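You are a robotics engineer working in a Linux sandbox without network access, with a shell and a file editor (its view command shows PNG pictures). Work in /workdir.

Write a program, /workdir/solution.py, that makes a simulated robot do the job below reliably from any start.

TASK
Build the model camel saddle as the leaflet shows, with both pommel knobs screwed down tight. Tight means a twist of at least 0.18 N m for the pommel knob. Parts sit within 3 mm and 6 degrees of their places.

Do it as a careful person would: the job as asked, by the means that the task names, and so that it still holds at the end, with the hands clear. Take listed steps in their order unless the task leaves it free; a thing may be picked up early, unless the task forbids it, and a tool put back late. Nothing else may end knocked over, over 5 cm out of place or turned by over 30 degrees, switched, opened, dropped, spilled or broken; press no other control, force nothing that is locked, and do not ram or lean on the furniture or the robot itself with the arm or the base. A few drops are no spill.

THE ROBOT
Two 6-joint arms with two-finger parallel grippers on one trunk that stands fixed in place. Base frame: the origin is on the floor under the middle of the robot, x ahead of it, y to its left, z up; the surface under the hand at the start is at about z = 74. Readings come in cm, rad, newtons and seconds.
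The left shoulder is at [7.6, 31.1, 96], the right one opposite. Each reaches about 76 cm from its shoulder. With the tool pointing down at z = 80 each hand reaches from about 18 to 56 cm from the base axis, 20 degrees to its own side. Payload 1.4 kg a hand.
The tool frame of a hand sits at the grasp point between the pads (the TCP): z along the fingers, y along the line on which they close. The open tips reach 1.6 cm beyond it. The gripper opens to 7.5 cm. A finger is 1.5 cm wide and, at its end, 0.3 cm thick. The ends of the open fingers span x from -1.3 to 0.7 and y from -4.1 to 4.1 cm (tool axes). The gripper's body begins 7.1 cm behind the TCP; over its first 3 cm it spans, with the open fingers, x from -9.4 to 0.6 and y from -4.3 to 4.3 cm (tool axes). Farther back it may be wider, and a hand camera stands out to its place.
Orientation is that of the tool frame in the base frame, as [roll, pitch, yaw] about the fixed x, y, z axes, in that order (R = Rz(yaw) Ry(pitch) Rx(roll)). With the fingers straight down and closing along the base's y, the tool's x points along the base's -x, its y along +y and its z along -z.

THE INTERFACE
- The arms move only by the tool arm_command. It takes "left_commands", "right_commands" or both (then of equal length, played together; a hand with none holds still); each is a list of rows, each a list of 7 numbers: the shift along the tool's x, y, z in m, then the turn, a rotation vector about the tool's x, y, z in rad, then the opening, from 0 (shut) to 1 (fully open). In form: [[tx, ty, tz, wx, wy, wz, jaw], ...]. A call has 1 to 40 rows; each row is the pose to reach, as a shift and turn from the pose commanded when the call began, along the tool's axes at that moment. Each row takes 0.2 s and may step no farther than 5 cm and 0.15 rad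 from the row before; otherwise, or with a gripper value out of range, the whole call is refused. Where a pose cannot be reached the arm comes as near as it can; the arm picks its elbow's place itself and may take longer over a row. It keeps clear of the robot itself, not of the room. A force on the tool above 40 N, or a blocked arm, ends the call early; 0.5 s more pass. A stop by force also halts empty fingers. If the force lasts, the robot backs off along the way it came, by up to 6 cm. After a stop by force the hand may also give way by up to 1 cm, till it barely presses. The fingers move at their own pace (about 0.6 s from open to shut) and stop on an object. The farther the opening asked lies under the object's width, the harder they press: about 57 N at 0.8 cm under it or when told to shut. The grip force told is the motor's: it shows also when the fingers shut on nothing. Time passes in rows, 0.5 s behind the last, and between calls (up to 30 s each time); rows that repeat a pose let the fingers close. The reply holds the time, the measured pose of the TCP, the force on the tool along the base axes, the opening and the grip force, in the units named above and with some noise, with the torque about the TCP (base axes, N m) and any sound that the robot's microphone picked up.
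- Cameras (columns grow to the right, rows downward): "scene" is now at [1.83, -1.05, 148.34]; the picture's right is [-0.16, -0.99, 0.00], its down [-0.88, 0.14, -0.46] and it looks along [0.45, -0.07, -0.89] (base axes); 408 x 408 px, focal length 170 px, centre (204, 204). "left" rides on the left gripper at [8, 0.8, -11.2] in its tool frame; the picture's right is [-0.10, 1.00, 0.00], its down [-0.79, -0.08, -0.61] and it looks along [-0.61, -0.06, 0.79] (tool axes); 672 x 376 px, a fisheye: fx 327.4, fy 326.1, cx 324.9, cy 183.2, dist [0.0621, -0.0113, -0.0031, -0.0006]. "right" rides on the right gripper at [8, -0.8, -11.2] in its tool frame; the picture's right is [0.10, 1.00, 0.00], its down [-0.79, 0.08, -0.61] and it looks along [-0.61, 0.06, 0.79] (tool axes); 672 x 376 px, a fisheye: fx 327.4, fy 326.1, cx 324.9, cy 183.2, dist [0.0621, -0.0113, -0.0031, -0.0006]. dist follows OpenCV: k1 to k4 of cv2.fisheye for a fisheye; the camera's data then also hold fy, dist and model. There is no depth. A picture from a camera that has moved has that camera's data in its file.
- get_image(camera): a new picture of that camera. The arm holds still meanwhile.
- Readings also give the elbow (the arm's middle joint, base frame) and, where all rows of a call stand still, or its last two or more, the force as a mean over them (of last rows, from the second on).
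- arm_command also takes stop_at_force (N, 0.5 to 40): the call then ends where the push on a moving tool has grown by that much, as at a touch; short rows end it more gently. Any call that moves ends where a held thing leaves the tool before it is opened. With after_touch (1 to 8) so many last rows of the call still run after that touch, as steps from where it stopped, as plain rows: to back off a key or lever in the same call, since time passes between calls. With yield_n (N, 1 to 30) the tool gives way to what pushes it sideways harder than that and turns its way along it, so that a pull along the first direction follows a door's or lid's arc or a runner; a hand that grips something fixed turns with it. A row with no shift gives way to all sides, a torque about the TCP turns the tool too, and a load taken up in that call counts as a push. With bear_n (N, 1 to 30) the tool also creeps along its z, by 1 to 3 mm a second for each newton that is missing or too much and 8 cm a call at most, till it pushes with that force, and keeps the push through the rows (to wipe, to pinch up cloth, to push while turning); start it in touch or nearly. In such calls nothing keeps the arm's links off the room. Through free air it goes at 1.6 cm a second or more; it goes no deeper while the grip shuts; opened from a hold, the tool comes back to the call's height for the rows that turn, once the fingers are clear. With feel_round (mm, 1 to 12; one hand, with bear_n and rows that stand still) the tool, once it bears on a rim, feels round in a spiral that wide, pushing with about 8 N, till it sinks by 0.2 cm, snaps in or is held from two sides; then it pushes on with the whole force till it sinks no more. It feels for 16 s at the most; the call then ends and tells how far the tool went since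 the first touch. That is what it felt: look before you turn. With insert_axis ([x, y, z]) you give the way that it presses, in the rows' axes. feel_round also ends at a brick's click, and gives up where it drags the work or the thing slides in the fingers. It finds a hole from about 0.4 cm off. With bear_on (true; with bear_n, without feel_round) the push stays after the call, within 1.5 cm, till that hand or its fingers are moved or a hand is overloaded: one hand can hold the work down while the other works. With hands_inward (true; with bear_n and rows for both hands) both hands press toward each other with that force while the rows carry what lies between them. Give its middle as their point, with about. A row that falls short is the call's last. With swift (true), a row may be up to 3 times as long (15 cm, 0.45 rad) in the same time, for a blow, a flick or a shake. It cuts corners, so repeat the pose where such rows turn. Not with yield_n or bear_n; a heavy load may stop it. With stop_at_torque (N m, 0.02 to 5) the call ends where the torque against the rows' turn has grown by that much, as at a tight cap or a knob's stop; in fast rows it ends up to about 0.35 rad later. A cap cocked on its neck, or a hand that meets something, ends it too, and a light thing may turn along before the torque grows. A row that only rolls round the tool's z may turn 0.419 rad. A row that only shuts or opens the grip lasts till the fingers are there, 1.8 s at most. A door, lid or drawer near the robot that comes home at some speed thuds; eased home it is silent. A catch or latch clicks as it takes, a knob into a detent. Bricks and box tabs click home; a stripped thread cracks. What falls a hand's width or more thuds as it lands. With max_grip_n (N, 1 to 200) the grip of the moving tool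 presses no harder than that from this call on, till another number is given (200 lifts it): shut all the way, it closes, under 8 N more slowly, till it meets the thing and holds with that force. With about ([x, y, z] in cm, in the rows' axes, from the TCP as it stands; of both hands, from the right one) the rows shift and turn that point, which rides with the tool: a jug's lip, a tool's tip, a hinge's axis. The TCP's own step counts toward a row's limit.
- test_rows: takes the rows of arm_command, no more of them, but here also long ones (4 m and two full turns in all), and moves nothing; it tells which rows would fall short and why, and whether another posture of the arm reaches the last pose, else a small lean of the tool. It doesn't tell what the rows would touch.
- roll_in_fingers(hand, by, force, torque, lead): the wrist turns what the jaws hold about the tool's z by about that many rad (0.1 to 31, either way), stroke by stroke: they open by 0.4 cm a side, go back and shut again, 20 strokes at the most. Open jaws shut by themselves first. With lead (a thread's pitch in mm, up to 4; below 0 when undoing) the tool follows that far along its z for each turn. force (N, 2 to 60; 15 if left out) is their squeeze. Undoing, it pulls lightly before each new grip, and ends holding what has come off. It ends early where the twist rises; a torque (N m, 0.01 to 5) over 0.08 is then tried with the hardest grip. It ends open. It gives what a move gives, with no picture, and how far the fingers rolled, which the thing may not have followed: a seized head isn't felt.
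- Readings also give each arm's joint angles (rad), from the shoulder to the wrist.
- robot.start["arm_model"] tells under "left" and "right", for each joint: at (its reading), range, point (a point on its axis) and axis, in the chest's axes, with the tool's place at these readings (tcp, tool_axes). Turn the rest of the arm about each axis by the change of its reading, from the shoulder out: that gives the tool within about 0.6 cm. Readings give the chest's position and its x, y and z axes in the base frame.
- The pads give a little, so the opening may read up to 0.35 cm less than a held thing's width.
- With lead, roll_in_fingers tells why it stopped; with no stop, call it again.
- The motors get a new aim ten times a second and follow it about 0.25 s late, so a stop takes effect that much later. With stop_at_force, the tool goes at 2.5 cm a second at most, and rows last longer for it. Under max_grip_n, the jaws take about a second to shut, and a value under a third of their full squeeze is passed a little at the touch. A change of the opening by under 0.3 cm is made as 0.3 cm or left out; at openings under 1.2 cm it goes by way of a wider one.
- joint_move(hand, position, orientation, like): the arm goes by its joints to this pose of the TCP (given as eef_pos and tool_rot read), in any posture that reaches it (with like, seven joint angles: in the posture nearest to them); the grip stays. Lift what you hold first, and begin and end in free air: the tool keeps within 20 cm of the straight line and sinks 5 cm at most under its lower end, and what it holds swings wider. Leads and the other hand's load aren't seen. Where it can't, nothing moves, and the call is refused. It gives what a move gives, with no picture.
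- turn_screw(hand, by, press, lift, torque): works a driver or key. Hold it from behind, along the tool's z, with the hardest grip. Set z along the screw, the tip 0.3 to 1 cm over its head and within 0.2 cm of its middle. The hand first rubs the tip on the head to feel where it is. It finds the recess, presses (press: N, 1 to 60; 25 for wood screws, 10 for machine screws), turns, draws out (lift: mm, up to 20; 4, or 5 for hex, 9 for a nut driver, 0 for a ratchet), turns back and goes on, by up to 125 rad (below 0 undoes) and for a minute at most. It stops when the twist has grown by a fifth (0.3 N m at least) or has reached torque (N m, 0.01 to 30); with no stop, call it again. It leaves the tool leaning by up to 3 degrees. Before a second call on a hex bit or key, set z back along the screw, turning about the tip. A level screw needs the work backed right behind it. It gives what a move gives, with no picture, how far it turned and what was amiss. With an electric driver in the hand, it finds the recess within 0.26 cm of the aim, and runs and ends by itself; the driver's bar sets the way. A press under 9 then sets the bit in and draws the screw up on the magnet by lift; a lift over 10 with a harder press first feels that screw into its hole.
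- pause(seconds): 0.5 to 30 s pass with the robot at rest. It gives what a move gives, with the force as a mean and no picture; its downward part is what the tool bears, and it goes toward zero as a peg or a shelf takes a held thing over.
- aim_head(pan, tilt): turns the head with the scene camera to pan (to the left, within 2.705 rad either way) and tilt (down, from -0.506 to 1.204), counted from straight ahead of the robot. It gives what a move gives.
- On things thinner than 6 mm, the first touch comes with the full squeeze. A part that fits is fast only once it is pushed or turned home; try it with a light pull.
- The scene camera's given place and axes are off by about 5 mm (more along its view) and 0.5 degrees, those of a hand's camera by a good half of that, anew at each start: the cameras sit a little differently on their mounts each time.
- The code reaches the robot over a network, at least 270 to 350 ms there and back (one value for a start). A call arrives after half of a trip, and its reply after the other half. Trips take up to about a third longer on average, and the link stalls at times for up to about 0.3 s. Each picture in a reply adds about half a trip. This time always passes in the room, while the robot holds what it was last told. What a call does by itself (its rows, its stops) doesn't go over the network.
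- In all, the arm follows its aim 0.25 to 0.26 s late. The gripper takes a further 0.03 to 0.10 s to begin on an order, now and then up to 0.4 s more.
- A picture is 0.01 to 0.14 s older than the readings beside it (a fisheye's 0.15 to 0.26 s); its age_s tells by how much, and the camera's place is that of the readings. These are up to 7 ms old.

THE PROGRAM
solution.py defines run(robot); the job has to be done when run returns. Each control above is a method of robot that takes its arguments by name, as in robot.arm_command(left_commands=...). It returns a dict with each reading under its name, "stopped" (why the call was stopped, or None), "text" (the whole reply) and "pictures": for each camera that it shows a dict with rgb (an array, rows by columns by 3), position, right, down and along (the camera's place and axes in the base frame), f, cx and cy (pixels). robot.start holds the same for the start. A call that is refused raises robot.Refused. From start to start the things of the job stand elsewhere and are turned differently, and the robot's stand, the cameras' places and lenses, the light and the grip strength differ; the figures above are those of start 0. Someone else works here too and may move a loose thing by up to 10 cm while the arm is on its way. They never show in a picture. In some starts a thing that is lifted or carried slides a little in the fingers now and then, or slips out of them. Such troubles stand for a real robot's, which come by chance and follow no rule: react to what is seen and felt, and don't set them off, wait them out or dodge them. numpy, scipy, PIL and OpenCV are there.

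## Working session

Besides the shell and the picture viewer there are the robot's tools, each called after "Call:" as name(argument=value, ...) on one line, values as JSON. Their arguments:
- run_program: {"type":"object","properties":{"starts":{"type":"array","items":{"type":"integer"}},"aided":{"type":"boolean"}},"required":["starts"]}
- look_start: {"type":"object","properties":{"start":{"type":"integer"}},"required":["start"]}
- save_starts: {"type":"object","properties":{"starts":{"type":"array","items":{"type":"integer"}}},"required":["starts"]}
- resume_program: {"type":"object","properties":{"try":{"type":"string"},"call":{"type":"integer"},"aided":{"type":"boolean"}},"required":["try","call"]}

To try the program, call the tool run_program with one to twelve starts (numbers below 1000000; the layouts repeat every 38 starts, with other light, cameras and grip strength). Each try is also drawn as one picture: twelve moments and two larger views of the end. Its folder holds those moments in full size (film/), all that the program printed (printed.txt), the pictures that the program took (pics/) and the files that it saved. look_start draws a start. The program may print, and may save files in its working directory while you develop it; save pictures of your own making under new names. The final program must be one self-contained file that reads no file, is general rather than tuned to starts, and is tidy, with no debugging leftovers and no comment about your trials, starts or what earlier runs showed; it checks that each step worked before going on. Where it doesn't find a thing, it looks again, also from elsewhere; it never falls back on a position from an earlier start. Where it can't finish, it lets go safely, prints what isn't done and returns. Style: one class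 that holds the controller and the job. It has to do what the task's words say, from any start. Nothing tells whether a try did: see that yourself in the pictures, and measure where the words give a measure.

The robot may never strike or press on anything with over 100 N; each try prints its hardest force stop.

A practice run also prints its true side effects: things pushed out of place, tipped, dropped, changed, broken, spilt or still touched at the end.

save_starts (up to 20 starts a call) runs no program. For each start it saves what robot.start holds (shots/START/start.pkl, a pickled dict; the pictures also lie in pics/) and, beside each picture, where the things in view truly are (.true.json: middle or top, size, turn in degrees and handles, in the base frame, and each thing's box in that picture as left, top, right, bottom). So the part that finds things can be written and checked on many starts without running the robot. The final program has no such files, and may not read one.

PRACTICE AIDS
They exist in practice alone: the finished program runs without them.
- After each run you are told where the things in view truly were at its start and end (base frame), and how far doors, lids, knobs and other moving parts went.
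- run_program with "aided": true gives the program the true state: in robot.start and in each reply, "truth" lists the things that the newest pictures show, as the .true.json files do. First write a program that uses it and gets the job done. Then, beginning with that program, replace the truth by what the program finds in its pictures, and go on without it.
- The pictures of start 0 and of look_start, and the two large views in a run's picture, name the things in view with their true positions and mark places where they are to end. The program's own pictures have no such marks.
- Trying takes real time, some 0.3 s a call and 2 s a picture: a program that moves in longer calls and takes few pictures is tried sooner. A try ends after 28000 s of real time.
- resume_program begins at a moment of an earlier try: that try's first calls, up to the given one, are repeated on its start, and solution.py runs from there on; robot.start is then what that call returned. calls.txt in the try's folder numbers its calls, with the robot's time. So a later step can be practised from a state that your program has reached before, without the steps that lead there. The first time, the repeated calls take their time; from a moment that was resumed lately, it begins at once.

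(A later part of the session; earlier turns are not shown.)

View /workdir/tmp/v.png

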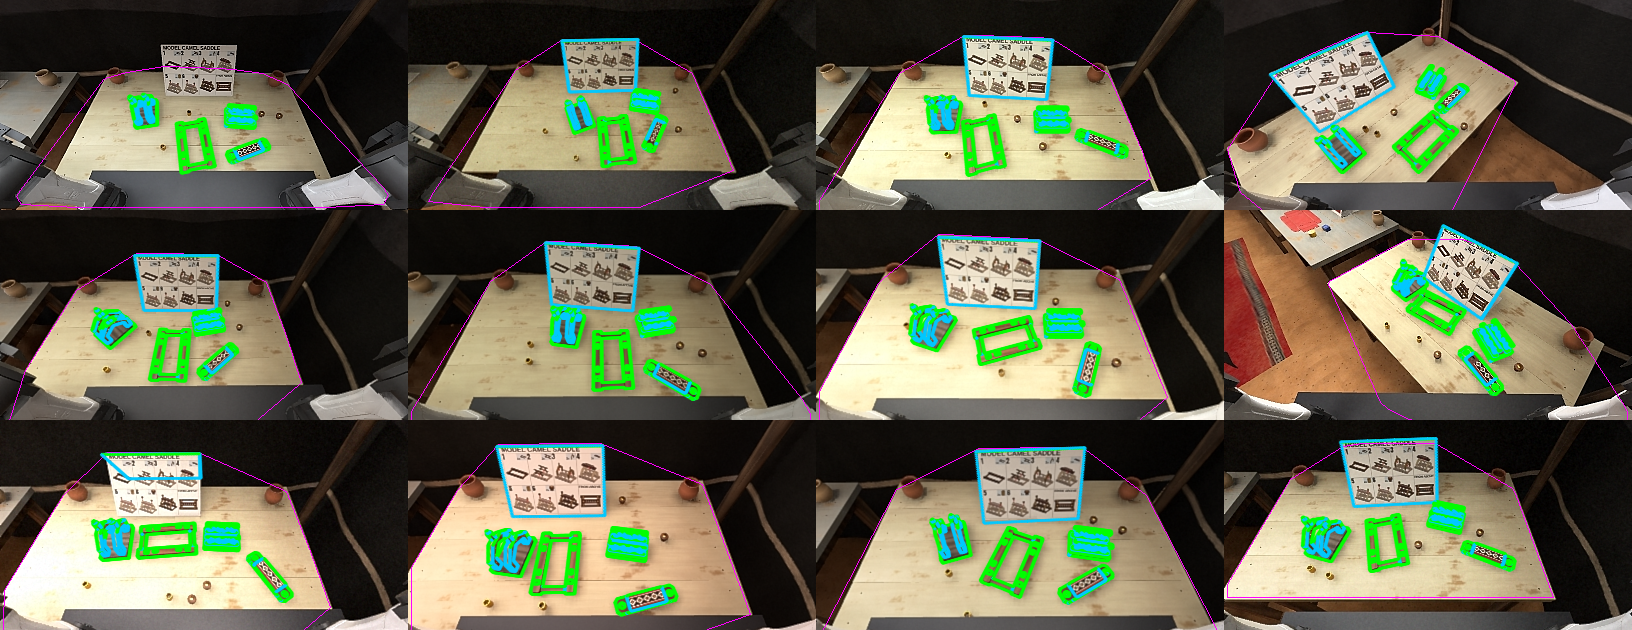

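```bash
cd /workdir && wc -l src/*.py tmp/*.py && cat src/1_geo.py src/2_parts.py
```

```text
   212 src/1_geo.py
    81 src/2_parts.py
   114 src/3_arm.py
   128 src/4_cam.py
   113 src/5_fit.py
   108 src/6_find.py
   635 src/7_job.py
     7 tmp/aid.py
    31 tmp/aided.py
    39 tmp/ba.py
    30 tmp/ba2.py
    72 tmp/base.py
    71 tmp/base2.py
     4 tmp/build.py
    20 tmp/cams.py
    35 tmp/col.py
    20 tmp/data.py
    22 tmp/dead.py
    81 tmp/dev.py
   103 tmp/devjob.py
     7 tmp/ed.py
    31 tmp/exp.py
    16 tmp/exp2.py
     9 tmp/exp3.py
    50 tmp/fing.py
    19 tmp/ft.py
    22 tmp/holdtest.py
    63 tmp/job.py
    22 tmp/kfit.py
    20 tmp/kin.py
    15 tmp/mkstate.py
    40 tmp/models0.py
     1 tmp/params.py
    15 tmp/pol.py
    13 tmp/sends.py
    13 tmp/sheet.py
     9 tmp/state.py
    14 tmp/t.py
    13 tmp/tab.py
  2318 total
"""Builds the model camel saddle: lattices, arches, seat, collars and knobs on the frame.

Lengths are in cm, angles in rad, poses are 4 x 4 matrices in the base frame.
"""
from types import SimpleNamespace as Record

import cv2
import numpy as np
from scipy.spatial import ConvexHull
from scipy.spatial.transform import Rotation

# ---------------------------------------------------------------- poses

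UP = np.array([0.0, 0.0, 1.0])
DOWN = np.diag([-1.0, 1.0, -1.0])
inv = np.linalg.inv
norm = np.linalg.norm
rad = np.radians


def turn(vector):
    return cv2.Rodrigues(np.asarray(vector, float))[0]


def turn_vector(R):
    return Rotation.from_matrix(R).as_rotvec()


def rx(angle):
    return turn([angle, 0, 0])


def ry(angle):
    return turn([0, angle, 0])


def rz(angle):
    return turn([0, 0, angle])


def pose(p=(0, 0, 0), R=np.eye(3)):
    T = np.eye(4)
    T[:3, :3], T[:3, 3] = R, p
    return T


def twist(v):
    """The pose reached by shifting and turning at once."""
    return pose(turn(v[3:] / 2) @ v[:3], turn(v[3:]))


def poses_of(shifts, turns):
    """Poses from arrays of shifts and turn vectors."""
    T = np.zeros(turns.shape[:-1] + (4, 4))
    T[..., :3, :3] = Rotation.from_rotvec(turns.reshape(-1, 3)).as_matrix().reshape(turns.shape + (3,))
    T[..., :3, 3], T[..., 3, 3] = shifts, 1
    return T


def untwist(T):
    return np.r_[T[:3, 3], turn_vector(T[:3, :3])]


def apply(T, points):
    return np.asarray(points, float) @ T[:3, :3].T + T[:3, 3]


def raised(T, dz):
    return pose([0, 0, dz]) @ T


def between(A, B, share):
    return pose(A[:3, 3] + share * (B[:3, 3] - A[:3, 3]),
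                A[:3, :3] @ turn(share * turn_vector(A[:3, :3].T @ B[:3, :3])))


def gap(A, B):
    """The distance and the angle between two poses."""
    step = untwist(inv(A) @ B)
    return norm(step[:3]), norm(step[3:])


def heading(T):
    return np.arctan2(T[1, 0], T[0, 0])


def wrap(angle, period=2 * np.pi):
    return (angle + period / 2) % period - period / 2


def unit(v):
    return v / np.maximum(norm(v, axis=-1, keepdims=True), 1e-12)


# ---------------------------------------------------------------- shapes


def solid(points, sharp=rad(55)):
    """A convex solid; its edges carry the normals of their faces and a mark if they are sharp."""
    points = np.asarray(points, float)
    hull = ConvexHull(points)
    normals = hull.equations[:, :3]
    edges = []
    for i, neighbours in enumerate(hull.neighbors):
        for k, j in enumerate(neighbours):
            if j > i and normals[i] @ normals[j] < 0.9999:
                a, b = points[np.delete(hull.simplices[i], k)]
                edges.append((a, b, normals[i], normals[j], int(normals[i] @ normals[j] < np.cos(sharp))))
    corners = points[hull.vertices]
    middle = (corners.min(0) + corners.max(0)) / 2
    return Record(planes=np.unique(hull.equations.round(5), axis=0), edges=edges, corners=corners,
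                  middle=middle, radius=norm(corners - middle, axis=1).max())


def box(middle, size, bevel=0.0):
    signs = np.array([[x, y, z] for x in (-1, 1) for y in (-1, 1) for z in (-1, 1)])
    half = np.array(size) / 2
    if not bevel:
        return solid(middle + signs * half)
    steps = np.vstack([np.eye(3), unit(1 - np.eye(3))])
    return solid(np.vstack([middle + signs * (half - bevel + bevel * step) for step in steps]))


def ring(radius, z, middle=(0, 0), sides=20):
    angles = np.arange(sides) * 2 * np.pi / sides
    return np.c_[middle[0] + radius * np.cos(angles), middle[1] + radius * np.sin(angles), np.full(sides, z)]


def lathe(profile, sharp=rad(55)):
    return solid(np.vstack([ring(radius, z) for radius, z in profile]), sharp)


def rod(a, b, radius):
    a, b = np.array(a, float), np.array(b, float)
    across = np.linalg.svd((b - a)[None])[2][1:]
    rim = ring(radius, 0, sides=8)[:, :2] @ across
    return solid(np.vstack([a + rim, b + rim]), np.pi)


def rim_of_hole(loop):
    """The edges round a dark opening in an upward face; the loop runs anticlockwise."""
    loop = np.asarray(loop, float)
    return [(a, b, UP, unit(np.cross(UP, b - a)), 2) for a, b in zip(loop, np.roll(loop, -1, 0))]


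def rectangle(x, y, z, length, width):
    return [(x + i * length / 2, y + j * width / 2, z) for i, j in ((-1, -1), (1, -1), (1, 1), (-1, 1))]


def depth_in(piece, points):
    """How far the points lie inside the solid; outside it, minus their distance or less."""
    return -(points @ piece.planes[:, :3].T + piece.planes[:, 3]).max(-1)


def cloud_of(solids, spacing):
    """Points on the surfaces of the solids."""
    points = []
    for piece in solids:
        axes = [np.linspace(a, b, int((b - a) / spacing) + 2)
                for a, b in zip(piece.corners.min(0), piece.corners.max(0))]
        grid = np.stack(np.meshgrid(*axes), -1).reshape(-1, 3)
        depth = depth_in(piece, grid)
        points += [np.linspace(a, b, int(norm(b - a) / spacing) + 2) for a, b, *_ in piece.edges]
        points.append(grid[(depth > -0.05) & (depth < 0.7 * spacing)])
    points = np.vstack(points)
    return points[np.unique(np.rint(points / (0.6 * spacing)), axis=0, return_index=True)[1]]


def shape(solids, holes=(), hidden=(), spacing=0.3):
    """A rigid shape with points along its outer edges. Hidden solids only block the view and the way."""
    rows = []
    for a, b, n1, n2, kind in [edge for piece in solids for edge in piece.edges] + list(holes):
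        length = norm(b - a)
        count = max(1, int(round(length / spacing)))
        if length > 0.12:
            for t in (np.arange(count) + 0.5) / count:
                rows.append(np.r_[a + t * (b - a), (b - a) / length, n1, n2, kind, length / count])
    rows = np.array(rows)
    P, N1, N2 = rows[:, :3], rows[:, 6:9], rows[:, 9:12]
    keep = np.ones(len(rows), bool)
    for piece in solids:
        for n, m in ((N1, N2), (N2, N1)):
            inward = unit(m - n * (m * n).sum(1, keepdims=True))
            keep &= (depth_in(piece, P + 0.02 * n - 0.01 * inward) < 0.005) | (rows[:, 12] == 2)
    rows = rows[keep]
    solids = list(solids) + list(hidden)
    return Record(solids=solids, P=rows[:, :3], along=rows[:, 3:6], N1=rows[:, 6:9], N2=rows[:, 9:12],
                  kind=rows[:, 12].astype(int), length=rows[:, 13], cloud=cloud_of(solids, 2.5 * spacing),
                  hull=solid(np.vstack([piece.corners for piece in solids])), dark=True)


def first_hit(eye, points, bodies):
    """Where the rays from the eye first meet one of the (shape, pose) bodies; 1 is at the points."""
    hit = np.full(len(points), np.inf)
    for form, T in bodies:
        back = inv(T)
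        origin = apply(back, eye)
        rays = apply(back, points) - origin
        units = unit(rays)
        for piece in form.solids:
            to = piece.middle - origin
            near = np.flatnonzero(to @ to - np.maximum(units @ to, 0) ** 2 < piece.radius ** 2)
            if len(near):
                slope = rays[near] @ piece.planes[:, :3].T
                slope[np.abs(slope) < 1e-9] = 1e-9
                t = -(piece.planes[:, :3] @ origin + piece.planes[:, 3]) / slope
                enter = np.where(slope < 0, t, 0).max(1)
                leave = np.where(slope > 0, t, np.inf).min(1)
                hit[near] = np.minimum(hit[near], np.where(enter < leave, enter, np.inf))
    return hit


# ---------------------------------------------------------------- the things

TABLE = 74.0
BOTH = (-1, 1)


def frame_shape():
    rails = [box([0, 6 * s, 1.2], [24.98, 3.26, 2.4], 0.2) for s in BOTH]
    bars = [box([11 * s, 0, 0.7], [1.85, 10, 1.4], 0.15) for s in BOTH]
    mortises = [edge for i in BOTH for j in BOTH for x, length, width in ((8.8, 1.38, 1.8), (5.0, 1.74, 1.0))
                for edge in rim_of_hole(rectangle(i * x, j * 6.0, 2.4, length, width))]
    return shape(rails + bars, mortises)


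def lattice_shape():
    bars = [box([0, 0, 6.69], [13.58, 1.28, 1.14]), box([0, 0, 1.9], [13.54, 1.28, 0.8])]
    sticks = [rod([3.05 * s - 2.42 * t, 0, 2.35], [3.05 * s + 2.42 * t, 0, 6.17], 0.31) for s in BOTH for t in BOTH]
    return shape(bars + sticks, hidden=[box([5 * s, 0, 0.75], [1.6, 0.9, 1.5]) for s in BOTH])


def arch_shape():
    outlines = ([(4.84, 1.5), (7.16, 1.5), (7.16, 6.73), (4.84, 6.46), (4.84, 5.96)],
                [(4.84, 5.96), (7.16, 6.73), (2.6, 11.28), (0, 11.28), (0, 9.0)])
    legs = [solid([(0.865 * t, s * y, z) for y, z in outline for t in BOTH]) for outline in outlines for s in BOTH]
    post = [lathe([(0.78, 11.2), (0.78, 15.0)]), lathe([(0.3, 14.9), (0.3, 16.35), (0.18, 16.55)])]
    return shape(legs + post, hidden=[box([0, 6 * s, 0.75], [1.3, 1.75, 1.5]) for s in BOTH])


def seat_shape():
    half = [(10.78, 0), (10.78, 1.69), (9.78, 2.69), (8.8, 2.69), (7.8, 2.69), (6.8, 2.69), (6.8, 0)]
    outer = half + [(x, -y) for x, y in half[5:0:-1]]
    inner = ring(0.93, 0, (8.8, 0), 12)[:, :2]
    ends = [solid([(s * x, y, z) for x, y in (outer[k - 1], outer[k], inner[k - 1], inner[k]) for z in (0, 1.02)])
            for k in range(12) for s in BOTH]
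    return shape(ends + [box([0, 0, 0.51], [13.6, 5.38, 1.02]), box([0, 0, 1.65], [13.03, 5.13, 2], 0.45)])


def grasps(spots, pitches, yaws=(0,), best=0):
    """(cost, tool pose in the thing's axes) for each spot (x, y, z, cost), forward pitch and yaw in degrees."""
    return [(spot[3] + abs(pitch - best) / 40 + abs(yaw) / 80, pose(spot[:3], rz(rad(yaw)) @ ry(-rad(pitch)) @ DOWN))
            for spot in spots for pitch in pitches for yaw in yaws]


def kind(name, form, hue, turns=2, holds=(), width=0.0, entry=0.0, clear=0.0):
    """A kind of thing.

    `hue`: how red and how yellow it is (None for white); `turns`: the count of its poses that look alike;
    `width`: the jaws' opening on it; `entry`: the depth of its fit; `clear`: the rise that frees it.
    """
    return Record(name=name, form=form, hue=hue, grasps=sorted(holds, key=lambda hold: hold[0]), width=width,
                  entry=entry, clear=clear, round=turns > 2,
                  turns=np.array([pose(R=rz(2 * np.pi * i / turns)) for i in range(turns)]))


FRAME = kind("frame", frame_shape(), (0.27, 0.09), width=3.2, clear=1.5,
             holds=grasps([(x, 6 * s, 2.0, abs(x) / 8) for x in (0, -3, 3, -6) for s in BOTH], (0, 20, 35, 50)))
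LATTICE = kind("side lattice", lattice_shape(), (0.22, 0.08), width=1.22, entry=1.5, clear=1.5,
               holds=grasps([(x, 0, 6.7, abs(x + 1.5) / 5) for x in (-1.5, 0, -3.5, -5, 2)], (0, 10, 20, 30, 40, 50, 60)))
ARCH = kind("arch", arch_shape(), (0.2, 0.3), width=1.56, entry=1.5, clear=1.5,
            holds=grasps([(0, 0, 13.4, 0)], (0, 15, 30, 45, 55), (0, -30, 30, -55, 55)))
SEAT = kind("seat", seat_shape(), (0.36, -0.04), width=5.3, entry=3.75, clear=5.3,
            holds=grasps([(x, 0, 1.95, abs(x + 3) / 5) for x in (-3, -4.5, -1, 1)], (0, 10, 20, 30, 40, 50)))
COLLAR = kind("collar", shape([lathe([(1.05, 0), (1.14, 0.1), (1.16, 2.88), (1.06, 3.0)], np.pi)], spacing=0.2),
              (0.17, 0.47), turns=16, width=2.25, entry=2.5, clear=4.05, holds=grasps([(0, 0, 2.3, 0)], (0, 15, 30, 45, 55)))
KNOB = kind("knob", shape([lathe([(1.13, 0), (1.13, 1.63)]),
                           lathe([(1.55, 1.53), (1.67, 1.8), (1.67, 2.76), (0.99, 3.14)], rad(80))]),
            (0.2, 0.15), turns=16, width=3.3, entry=1.05, clear=1.1, holds=grasps([(0, 0, 2.3, 0)], (0, 15, 30, 45, 55, 62)))
ARCH_RACK = kind("arch rack", shape([box([0, 0, 1.32], [11, 15.92, 2.64], 0.16)]), (0.07, -0.04))
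LATTICE_RACK = kind("lattice rack", shape([box([0, 0, 1.28], [14.94, 9.96, 2.56])]), (0.07, -0.04))
LEAFLET = kind("leaflet", shape([solid([(21.05 * s, y + t, z) for s in BOTH for t in (0, 0.3)
                                        for y, z in ((-9.5, 0.5), (5.25, 26.55))])], spacing=0.7), None, turns=1)
LEAFLET.form.dark = False

# Where parts stand in the axes of what carries them.
IN_RACK = {ARCH_RACK.name: (ARCH, [pose([3.2 * s, 0, 1.1]) for s in BOTH]),
           LATTICE_RACK.name: (LATTICE, [pose([0, 3.0 * s, 1.1]) for s in BOTH])}
STEPS = [(LATTICE, [pose([0, 6 * s, 0.9]) for s in BOTH]),
         (ARCH, [pose([8.8 * s, 0, 0.9]) for s in BOTH]),
         (SEAT, [pose([0, 0, 12.2])]),
         (COLLAR, [pose([8.8 * s, 0, 13.4]) for s in BOTH]),
         (KNOB, [pose([8.8 * s, 0, 16.4]) for s in BOTH])]
```

```bash
cd /workdir && cat src/3_arm.py src/4_cam.py
```

```text
# ---------------------------------------------------------------- the arm

UPPER_ARM, FOREARM, CRANK, WRIST = 26.4, np.hypot(24.5, 6), np.arctan2(6, 24.5), 7.4
HAND = np.array([4.4, 0, 16.63])
LOWEST = np.array([-2.5, -1.536, 0.035, -1.536, -1.536, -2.059])
HIGHEST = np.array([2.5, 2.059, 3.054, 1.536, 1.536, 2.059])
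FULL_OPENING = 7.5


def shoulder_of(side):
    return np.array([6.0, 30.0 * side, 96.0])


def links_of(side, joints):
    """The elbow, the two wrist joints and the tool's axes."""
    swing, lift, bend, nod, tilt, roll = joints
    angles = np.array([lift, lift + bend - CRANK, lift + bend + nod])
    lengths = np.array([UPPER_ARM, FOREARM, WRIST])
    out, up = 2 + np.cumsum(lengths * np.sin(angles)), np.cumsum(lengths * np.cos(angles))
    points = shoulder_of(side) + np.array([out * np.cos(swing), out * np.sin(swing), up]).T
    return points, rz(swing) @ ry(angles[2] - np.pi) @ rx(tilt) @ rz(roll) @ DOWN


def tool_of(side, joints):
    points, R = links_of(side, joints)
    return pose(points[2] + R @ HAND, R)


def joints_of(side, T):
    """Joint angles for one or many tool poses; the elbow is straight where a pose is too far."""
    x, y, z = np.moveaxis(T[..., :3, 3] - T[..., :3, :3] @ HAND - shoulder_of(side), -1, 0)
    swing = np.arctan2(y, x)
    c, s = np.cos(swing)[..., None], np.sin(swing)[..., None]
    first, second, third = np.moveaxis(T[..., :3, :3] @ DOWN, -2, 0)
    first, second = c * first + s * second, c * second - s * first
    lean = np.arctan2(first[..., 2], third[..., 2])
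    out, up = np.hypot(x, y) - 2 + WRIST * np.sin(lean), z + WRIST * np.cos(lean)
    elbow = np.arccos(np.clip((out ** 2 + up ** 2 - UPPER_ARM ** 2 - FOREARM ** 2) / (2 * UPPER_ARM * FOREARM), -1, 1))
    lift = np.arctan2(out, up) - np.arctan2(FOREARM * np.sin(elbow), UPPER_ARM + FOREARM * np.cos(elbow))
    return np.stack([swing, lift, elbow + CRANK, lean + np.pi - lift - elbow - CRANK,
                     -np.arcsin(np.clip(second[..., 2], -1, 1)), np.arctan2(second[..., 0], second[..., 1])], -1)


def slack(joints):
    """How far the joints are from their limits and the elbow from being stretched."""
    return np.minimum(np.minimum(joints - LOWEST, HIGHEST - joints).min(-1), joints[..., 2] - CRANK - 0.35)


def finger_shape():
    """One finger, its pad at y = 0."""
    levels = [[(x, y, z) for x in (front, back) for y in (0, thickness)] for z, front, back, thickness in
              ((1.53, 0.63, -0.61, 0.26), (-1.39, 0.82, -2.71, 0.63), (-5.0, 0.88, -5.02, 2.07))]
    form = shape([solid(levels[0] + levels[1], np.pi), solid(levels[1] + levels[2], np.pi)],
                 hidden=[box([-4.25, 1.3, -6.05], [10.3, 2.6, 2.1])], spacing=0.15)
    form.length[form.P[:, 2] < -4.3] = 0
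    return form


FINGER = finger_shape()
PALM = box([-4.2, 0, -8.6], [10.8, 9.0, 3.2])
HAND_BODY = [PALM, box([-4.4, 0, -16], [7.4, 7.4, 12]),
             solid([(x, 2.3 * s, z) for s in BOTH
                    for x, z in ((10.6, -14), (10, -11.3), (7.2, -9.4), (-1, -10), (-1, -17))])]
BEAM = cloud_of([box([9, 0, 85], [18, 96, 15])], 2.5)


def finger_poses(width):
    return [pose([0, s * width / 2, 0], np.diag([1, s, 1])) for s in BOTH]


def hand_solids(width, load=()):
    """The planes and corners of the hand's solids in the tool's axes; `load` lists the held (shape, pose)."""
    parts = [(piece, T) for piece in FINGER.solids for T in finger_poses(width)]
    parts += [(piece, np.eye(4)) for piece in HAND_BODY] + [(form.hull, T) for form, T in load]
    corners = [apply(T, piece.corners) for piece, T in parts]
    return Record(planes=[piece.planes @ inv(T) for piece, T in parts], corners=np.vstack(corners),
                  boxes=[(points.min(0), points.max(0)) for points in corners])


def clearance(links, tool, hand, cloud, enough):
    """The arm's distance from the cloud and from the table, up to `enough`."""
    R, tip = tool[:3, :3], tool[:3, 3]
    room = min(enough, (hand.corners @ R[2]).min() + tip[2] - TABLE + 0.3)
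    local = (cloud - tip) @ R
    local = local[((local > hand.corners.min(0) - room) & (local < hand.corners.max(0) + room)).all(1)]
    for planes, (low, high) in zip(hand.planes, hand.boxes):
        near = local[((local > low - room) & (local < high + room)).all(1)]
        if len(near):
            room = min(room, (near @ planes[:, :3].T + planes[:, 3]).max(1).min())
    high = cloud[cloud[:, 2] > links[:, 2].min() - 5 - room]
    for a, b, radius in ((links[0], links[1], 5.0), (links[1], links[2], 4.2)):
        if len(high):
            along = np.clip((high - a) @ (b - a) / ((b - a) @ (b - a)), 0, 1)
            room = min(room, norm(high - a - along[:, None] * (b - a), axis=1).min() - radius)
    return room


def arm_cloud(side, joints, hand):
    """Points on an arm and its hand, for the other arm to keep away from."""
    links, R = links_of(side, joints)
    spine = np.vstack([np.linspace(links[0], links[1], 9), links[2]])
    skin = (spine[:, None] + 4.5 * np.vstack([np.eye(3), -np.eye(3)])).reshape(-1, 3)
    return np.vstack([skin] + [apply(tool_of(side, joints), np.stack(np.meshgrid(*np.linspace(low, high, 4).T), -1))
                               .reshape(-1, 3) for low, high in hand.boxes])


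def joint_path(side, corners, step, turn_step):
    """Joint angles along the straight ways between the corners, in steps of limited length and turn."""
    path = []
    for a, b in zip(corners, corners[1:]):
        poses = [tool_of(side, joints) for joints in np.linspace(a, b, 6)]
        gaps = np.array([gap(A, B) for A, B in zip(poses, poses[1:])]).max(0) * 5
        path += list(np.linspace(a, b, int(max(gaps[0] / step, gaps[1] / turn_step)) + 2)[1:])
    return path
# ---------------------------------------------------------------- pictures

GREY = np.float32([0.1, 0.25, 0.65])


def make_view(picture):
    """A picture with its lens and its stated camera pose."""
    axes = np.array([picture["right"], picture["down"], picture["along"]], float).T
    rgb = np.ascontiguousarray(picture["rgb"])
    focal = np.array([picture["f"], picture.get("fy", picture["f"])], float)
    bend = np.array(picture["dist"], float) if picture.get("model") == "fisheye" else None
    return Record(rgb=rgb, colours=rgb.astype(np.float32), focal=focal, bend=bend,
                  centre=np.array([picture["cx"], picture["cy"]], float), size=np.array(rgb.shape[1::-1]),
                  T=pose(picture["position"], Rotation.from_matrix(axes).as_matrix()), blind=None)


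def bent(angle, k):
    a2 = angle * angle
    return angle * (1 + a2 * (k[0] + a2 * (k[1] + a2 * (k[2] + a2 * k[3]))))


def project(view, points):
    """Pixels of points given in the camera's axes."""
    if view.bend is None:
        return points[..., :2] / np.maximum(points[..., 2:], 1e-3) * view.focal + view.centre
    r = np.maximum(norm(points[..., :2], axis=-1, keepdims=True), 1e-9)
    angle = np.minimum(np.arctan2(r, points[..., 2:]), 1.3)
    return points[..., :2] / r * bent(angle, view.bend) * view.focal + view.centre


def rays_of(view, pixels):
    """Unit rays, in the camera's axes, through the pixels."""
    xy = (np.asarray(pixels, float) - view.centre) / view.focal
    if view.bend is None:
        return unit(np.concatenate([xy, np.ones_like(xy[..., :1])], -1))
    r = np.maximum(norm(xy, axis=-1, keepdims=True), 1e-9)
    table = np.linspace(0, 1.3, 400)
    angle = np.interp(r, bent(table, view.bend), table)
    return np.concatenate([xy / r * np.sin(angle), np.cos(angle)], -1)


def usable(view, pixels, border=3):
    inside = ((pixels > border) & (pixels < view.size - 1 - border)).all(-1)
    if view.blind is not None:
        at = np.clip(np.rint(pixels), 0, view.size - 1).astype(int)
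        inside &= ~view.blind[at[..., 1], at[..., 0]]
    return inside


def lookup(image, pixels):
    count = pixels.size // 2
    grid = np.resize(pixels.astype(np.float32), (count // 512 + 1, 512, 2))
    values = cv2.remap(image, grid, None, cv2.INTER_LINEAR, borderMode=cv2.BORDER_REPLICATE)
    return values.reshape(-1, *image.shape[2:])[:count].reshape(pixels.shape[:-1] + image.shape[2:])


def visible_edges(view, form, T, others=(), most=500):
    """The edge points of a shape that the view shows.

    The normals point away from the shape or onto a top face; `sign` is 1 where that side has to be the brighter one.
    """
    eye = view.T[:3, 3]
    to_eye = unit(apply(inv(T), eye) - form.P)
    f1, f2 = (form.N1 * to_eye).sum(1), (form.N2 * to_eye).sum(1)
    outline = (f1 > 0) != (f2 > 0)
    index = np.flatnonzero(outline | (form.kind > 0) & (f1 > 0.08) & (f2 > 0.08) | (form.kind == 2) & (f1 > 0.08))
    to_camera = inv(view.T) @ T
    pixels = project(view, apply(to_camera, form.P[index]))
    index = index[usable(view, pixels)]
    index = index[np.linspace(0, len(index), min(len(index), 2 * most), endpoint=False).astype(int)]
    out = unit(np.cross(form.along[index], to_eye[index]))
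    out *= np.sign((out * (form.N1[index] + form.N2[index])).sum(1, keepdims=True) + 1e-9)
    N1, N2 = form.N1[index], form.N2[index]
    lit = (form.kind[index] == 2) | ~outline[index] & (np.maximum(N1[:, 2], N2[:, 2]) > 0.9)
    out[lit] = -np.where(N1[:, 2:] > 0.9, N2, N1)[lit]
    bodies = [(form, T), *others]
    lifted = form.P[index] + 0.03 * unit(N1 + N2) + 0.03 * out * outline[index, None]
    hit = first_hit(eye, apply(T, lifted), bodies)
    seen = hit > 0.998
    index, out, lit, hit = index[seen], out[seen], lit[seen], hit[seen]
    sign = (lit | outline[index] & np.isinf(hit) & form.dark).astype(float)
    P = form.P[index]
    pixels = project(view, apply(to_camera, P))
    step = (project(view, apply(to_camera, P + 0.01 * form.along[index])) - pixels) * 100
    normal = unit(step[:, ::-1] * [1, -1])
    side = ((project(view, apply(to_camera, P + 0.01 * out)) - pixels) * normal).sum(1, keepdims=True)
    weight = np.clip(norm(step, axis=1) * form.length[index] / 4, 0, 1)
    weight *= np.where(sign > 0, 1.0, np.where(outline[index], 0.6, 0.4))
    return Record(index=index, P=P, pixels=pixels, normal=normal * np.sign(side + 1e-12), sign=sign, weight=weight)


def edge_candidates(view, edges, reach):
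    """Up to four steps of colour along each edge point's normal: their offsets and strengths (0 to 1)."""
    offsets = np.arange(-reach - 1.5, reach + 2)
    across = edges.normal[:, None, None] * offsets[None, :, None, None]
    along = (edges.normal[:, ::-1] * [1, -1])[:, None, None] * np.array([-1.5, 0, 1.5])[None, None, :, None]
    profile = lookup(view.colours, edges.pixels[:, None, None] + across + along).mean(2)
    change = np.diff(profile, axis=1)
    steep = norm(change, axis=2)
    steep *= (edges.sign[:, None] == 0) | (change @ GREY > 0)
    contrast = norm(np.diff(np.log(profile + 25), axis=1), axis=2)[:, 1:-1] / np.sqrt(3)
    left, mid, right = steep[:, :-2], steep[:, 1:-1], steep[:, 2:]
    peak = np.where((mid >= left) & (mid > right), contrast, 0)
    place = offsets[1:-2] + 0.5 + 0.5 * (right - left) / np.maximum(2 * mid - left - right, 1e-6)
    best = np.argsort(-peak, axis=1)[:, :4]
    place, peak = np.take_along_axis(place, best, 1), np.take_along_axis(peak, best, 1)
    place[peak == 0] = 0
    peak *= usable(view, edges.pixels[:, None] + edges.normal[:, None] * place[..., None])
    return place, peak ** 2 / (peak ** 2 + 0.07 ** 2)


def covered(view, pieces, margin):
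    """The pixels that show one of the (solid, pose in the camera's axes) or lie within the margin of one."""
    mask = np.zeros(view.rgb.shape[:2], np.uint8)
    for piece, T in pieces:
        points = apply(T, np.vstack([np.linspace(a, b, 6) for a, b, *_ in piece.edges]))
        points = points[points[:, 2] > 0.5]
        if len(points):
            cv2.fillConvexPoly(mask, cv2.convexHull(np.int32(project(view, points) + 0.5)), 1)
    return cv2.dilate(mask, np.ones((2 * margin + 1,) * 2, np.uint8)) > 0


def hidden_by_hand(view, mount, width):
    """The pixels of a hand camera that the fingers and the palm cover."""
    back = inv(mount)
    pieces = [(piece, back @ T) for piece in FINGER.solids for T in finger_poses(width)]
    pieces += [(box([-4, 0, -7.9], [11.2, width + 3.6, 1.4]), back), (box([-4, 0, -9.2], [10, 7, 2.8]), back)]
    return covered(view, pieces, 3)
```

```bash
cd /workdir && cat src/5_fit.py src/6_find.py
```

```text
def freedom(*sigmas):
    """Columns that span a body's possible shifts and turns, in its own axes, one sigma each."""
    return np.diag(sigmas)[:, np.array(sigmas) > 0]


def adjoint(T):
    """Carries a small shift and turn from the axes of T to the axes that T is given in."""
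    R, p = T[:3, :3], T[:3, 3]
    return np.block([[R, np.cross(p, R.T).T], [np.zeros((3, 3)), R]])


def fit_edges(view, movers, camera, others=(), reaches=(8, 4, 2), start=0.0):
    """Moves bodies and camera till the bodies' edges lie on those in the picture.

    A mover is (shape, pose, span). A span, like `camera`, turns the common state (one sigma a unit)
    into a shift and turn in the body's own axes. Returns the state, its covariance, the poses,
    and for each mover the amount of edge in view and the amount found, by direction.
    """
    spans = [mover[2] for mover in movers] + [camera]
    origins = [mover[1] for mover in movers] + [view.T]
    state = np.zeros(camera.shape[1]) + start
    view = Record(**vars(view))

    def placed():
        return [T @ twist(span @ state) for T, span in zip(origins, spans)]

    for reach in reaches:
        *poses, view.T = placed()
        bodies = [(mover[0], T) for mover, T in zip(movers, poses)]
        found = {}
        for i, (form, T) in enumerate(bodies):
            edges = visible_edges(view, form, T, bodies[:i] + bodies[i + 1:] + list(others))
            if len(edges.P):
                found[i] = (edges, *edge_candidates(view, edges, reach))
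        for width in np.geomspace(reach * 0.6, max(reach * 0.25, 0.7), 4):
            *poses, view.T = placed()
            H, g = np.eye(len(state)), -state
            hits, amounts = np.zeros((2, len(movers), 2, 2))
            for i, (edges, place, strength) in found.items():
                to_camera = inv(view.T) @ poses[i]
                X = apply(to_camera, edges.P)
                pixels = project(view, X)
                slope = ((project(view, X + 0.01 * np.eye(3)[:, None]) - pixels) * edges.normal).sum(-1).T * 100
                miss = place - ((pixels - edges.pixels) * edges.normal).sum(1, keepdims=True)
                belief = strength * np.exp(-0.5 * (miss / width) ** 2)
                weight = belief / (belief.sum(1, keepdims=True) + 0.15) * edges.weight[:, None] / (2 * width) ** 2
                own = slope @ to_camera[:3, :3]
                J = np.c_[own, np.cross(edges.P, own)] @ spans[i] - np.c_[slope, np.cross(X, slope)] @ camera
                H += J.T @ (J * weight.sum(1, keepdims=True))
                g = g + J.T @ (weight * miss).sum(1)
                facing = edges.normal * np.sqrt(edges.weight)[:, None]
                amounts[i] = facing.T @ facing
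                hits[i] = facing.T @ (facing * (strength * np.exp(-0.5 * miss ** 2)).max(1, keepdims=True))
            state += np.linalg.solve(H, g)
    *poses, eye = placed()
    return Record(state=state, spread=inv(H), cost=state @ state, poses=poses, camera=eye, hits=hits, amounts=amounts,
                  **vars(tally(hits, amounts)))


def tally(hits, amounts):
    """The amount of edge in view and the share of it that was found, in all and in the worst direction."""
    hits, amounts = hits.sum(0), amounts.sum(0) + 1e-6 * np.eye(2)
    return Record(amount=amounts.trace(), share=hits.trace() / amounts.trace(),
                  worst=np.linalg.eigvals(inv(amounts) @ hits).real.min())


def fit_one(view, form, T, span, others=(), reaches=(8, 4, 2)):
    """Fits one body while the camera stays."""
    return fit_edges(view, [(form, T, span)], 0 * span, others, reaches)


def scan_edges(view, bodies, shifts, blur, others=()):
    """For each shift of the bodies, how well their outline runs along steps of brightness in the picture."""
    seen = [visible_edges(view, *body, bodies[:i] + bodies[i + 1:] + list(others), most=60)
            for i, body in enumerate(bodies)]
    points = np.vstack([apply(T, edges.P) for (_, T), edges in zip(bodies, seen)])
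    normal, sign, weight = (np.concatenate([getattr(edges, name) for edges in seen])
                            for name in ("normal", "sign", "weight"))
    if not weight.any():
        return np.zeros(len(shifts))
    grey = cv2.GaussianBlur(np.log(view.colours @ GREY + 25), (0, 0), blur)
    slopes = np.dstack(np.gradient(grey)[::-1]) * 2.5 * np.hypot(blur, 0.8)
    pixels = project(view, apply(inv(view.T), points + shifts[:, None]))
    step = (lookup(slopes, pixels) * normal).sum(-1)
    step = np.where(sign > 0, step, 0.6 * np.abs(step))
    return np.where(usable(view, pixels), step / (np.abs(step) + 0.25), 0.15) @ weight / weight.sum()


def search_edges(view, bodies, main, span, turns=(0.0,), others=(), keep=3):
    """The likeliest motions of the bodies within a level shift of `span` and the turns about the main one."""
    middle = bodies[main][1][:3, 3]
    per_pixel = norm(view.T[:3, 3] - middle) / view.focal[0]
    step = max(span / 10, 1.2 * per_pixel)
    line = np.arange(-int(span / step), int(span / step) + 1) * step
    shifts = np.array([[x, y, 0] for x in line for y in line])
    spins = [pose(middle, rz(angle)) @ pose(-middle) for angle in turns]
    scores = np.array([scan_edges(view, [(form, spin @ T) for form, T in bodies], shifts, 0.6 * step / per_pixel, others)
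                       for spin in spins])
    best = []
    for _ in range(keep):
        i, j = np.unravel_index(scores.argmax(), scores.shape)
        best.append(pose(shifts[j]) @ spins[i])
        scores[max(i - 1, 0):i + 2, norm(shifts - shifts[j], axis=1) < 2.5 * step] = -np.inf
    return best


def state_for(view, mover, camera, motion):
    """The smallest state that shows the mover as if it had made the level motion."""
    _, T, span = mover
    relative = span - adjoint(inv(T) @ view.T) @ camera
    across = np.linalg.svd(apply(inv(T), view.T[:3, 3])[None])[2][1:]
    rows = np.block([[across, np.zeros((2, 3))], [np.zeros(3), T[2, :3]]])
    return np.linalg.pinv(rows @ relative) @ rows @ untwist(inv(T) @ motion @ T)
# ---------------------------------------------------------------- finding things


def table_grid(step, xs=(14, 86), ys=(-62, 62)):
    return np.stack(np.meshgrid(np.arange(*xs, step), np.arange(*ys, step), TABLE), -1).reshape(-1, 3)


def pixels_of(view, points):
    return project(view, apply(inv(view.T), points))


def tint_of(view):
    """How dark, how red and how yellow each pixel is beside the table."""
    pixels = pixels_of(view, table_grid(1, (22, 66), (-44, 44)))
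    samples = np.vstack([lookup(view.colours, pixels[usable(view, pixels)]), view.colours[::60, ::60].reshape(-1, 3)])
    brightness = samples.sum(1)
    table = np.median(samples[brightness >= np.percentile(brightness, 55)], 0)
    red, green, blue = np.moveaxis(np.log((view.colours + 12) / (table + 12)), -1, 0).astype(np.float32)
    return -blue, red - green, green - blue


def likeness(tint, hue):
    """How much each pixel looks like a thing of that hue, from 0 to 1."""
    dark, red, yellow = tint
    if hue is None:
        return np.clip((0.5 - dark) * 5, 0, 1) * np.clip(-yellow * 15 - 0.3, 0, 1)
    depth = np.maximum(dark, 0.4)
    miss = np.hypot(red / depth - hue[0], yellow / depth - hue[1]) / 0.12
    return np.clip((dark - 0.25) * 4, 0, 1) * (0.25 + 0.75 * np.exp(-0.5 * miss ** 2))


def find_table(view):
    """An upright prism on the table's outline: the hull of the largest patch of its colour."""
    points = table_grid(1, (5, 125), (-90, 90))
    pixels = pixels_of(view, points)
    dark, red, yellow = lookup(np.dstack(tint_of(view)), pixels).T
    plain = usable(view, pixels) & (dark < 0.75) & (red < 0.17) & (np.abs(yellow) < 0.25)
    plain = cv2.morphologyEx(np.uint8(plain).reshape(180, 120), cv2.MORPH_OPEN, np.ones((3, 3), np.uint8))
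    patches = cv2.connectedComponents(plain)[1].ravel()
    if not patches.any():
        raise RuntimeError("the table is not in view")
    top = points[patches == np.bincount(patches)[1:].argmax() + 1]
    return solid(np.vstack([top - 99 * UP, top + 99 * UP]))


def colour_test(view, parts, others):
    """A function that tells, for shifts of a pose of the (kind, local pose) parts, how well the picture's colours fit.

    It returns the likeness within the parts' outline and the likeness just outside it.
    """
    tint = tint_of(view)
    known = covered(view, [(piece, inv(view.T) @ T) for form, T in others for piece in form.solids], 1)
    known |= ~usable(view, np.indices(view.size).T, 0)
    maps, samples = [], []
    for sort, local in parts:
        cloud = sort.form.cloud[sort.form.cloud[:, 2] > 0.9]
        maps.append(cv2.GaussianBlur(np.where(known, 0.2, likeness(tint, sort.hue)).astype(np.float32), (0, 0), 0.7))
        samples.append(apply(local, cloud[np.linspace(0, len(cloud) - 1, 100 // (len(parts) + 1)).astype(int)]))
    corners = np.vstack([apply(local, sort.form.hull.corners) for sort, local in parts])
    corners = corners[np.unique((corners @ unit(box([0, 0, 0], [2, 2, 2], 1).corners + 0.01).T).argmax(0))]
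    directions = ring(1, 0, sides=12)[:, :2]
    anything = np.max(maps, 0)

    def test(T, shifts):
        inside = np.mean([lookup(image, pixels_of(view, apply(T, points) + shifts[:, None])).mean(1)
                          for image, points in zip(maps, samples)], 0)
        pixels = pixels_of(view, apply(T, corners) + shifts[:, None])
        margin = 1 + 0.8 * view.focal[0] / norm(T[:3, 3] + shifts - view.T[:3, 3], axis=1)
        rim = np.take_along_axis(pixels, (pixels @ directions.T).argmax(1)[..., None], 1) + margin[:, None, None] * directions
        rim = np.hstack([rim + share * (np.roll(rim, 1, 1) - rim) for share in (0.25, 0.75)])
        return inside, lookup(anything, rim).mean(1)

    return test


def find(view, parts, spots, others):
    """The best pose of the (kind, local pose) parts on one of the spots of the table, or None.

    Colours propose poses; each is then fitted to the picture's edges and has to stand that test.
    """
    main = parts[0][0]
    spots = spots[usable(view, pixels_of(view, spots + 1.5 * UP), -30)]
    if not len(spots):
        return None
    test = colour_test(view, parts, others)
    even = main is not LEAFLET and norm(sum(local[:2, 3] for _, local in parts)) < 2
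    period = np.pi if even else 2 * np.pi
    angles = np.zeros(1) if main.round else np.arange(0, period - 0.01, rad(10))
    scores = np.array([np.subtract(*test(pose(R=rz(angle)), spots)) for angle in angles])
    span = freedom(1, 1, 0, 0, 0, 0 if main.round else 0.1)
    best, best_grade = None, 0.0
    for _ in range(8):
        i, j = np.unravel_index(scores.argmax(), scores.shape)
        if scores[i, j] < 0.15:
            break
        scores[np.ix_(np.abs(wrap(angles - angles[i], period)) < 0.2, norm(spots - spots[j], axis=1) < 2)] = 0
        T = pose(spots[j], rz(angles[i]))
        reach = int(np.clip(1.5 * view.focal[0] / norm(view.T[:3, 3] - spots[j]), 4, 16))
        movers = [(sort.form, T @ local, adjoint(inv(local)) @ span) for sort, local in parts]
        fit = fit_edges(view, movers, 0 * span, others, (reach, reach * 2 // 3, 3, 2))
        T = T @ twist(span @ fit.state)
        match = np.subtract(*test(T, np.zeros((1, 3))))[0]
        grade = fit.share + fit.worst + match
        if fit.amount > (8 if main.round else 15) and fit.share > 0.5 and fit.worst > 0.4 and match > 0.3:
            if grade > best_grade:
                best, best_grade = T, grade
        LOG.append((main.name, T, fit.share, fit.worst, match, fit.amount))
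    return best
```

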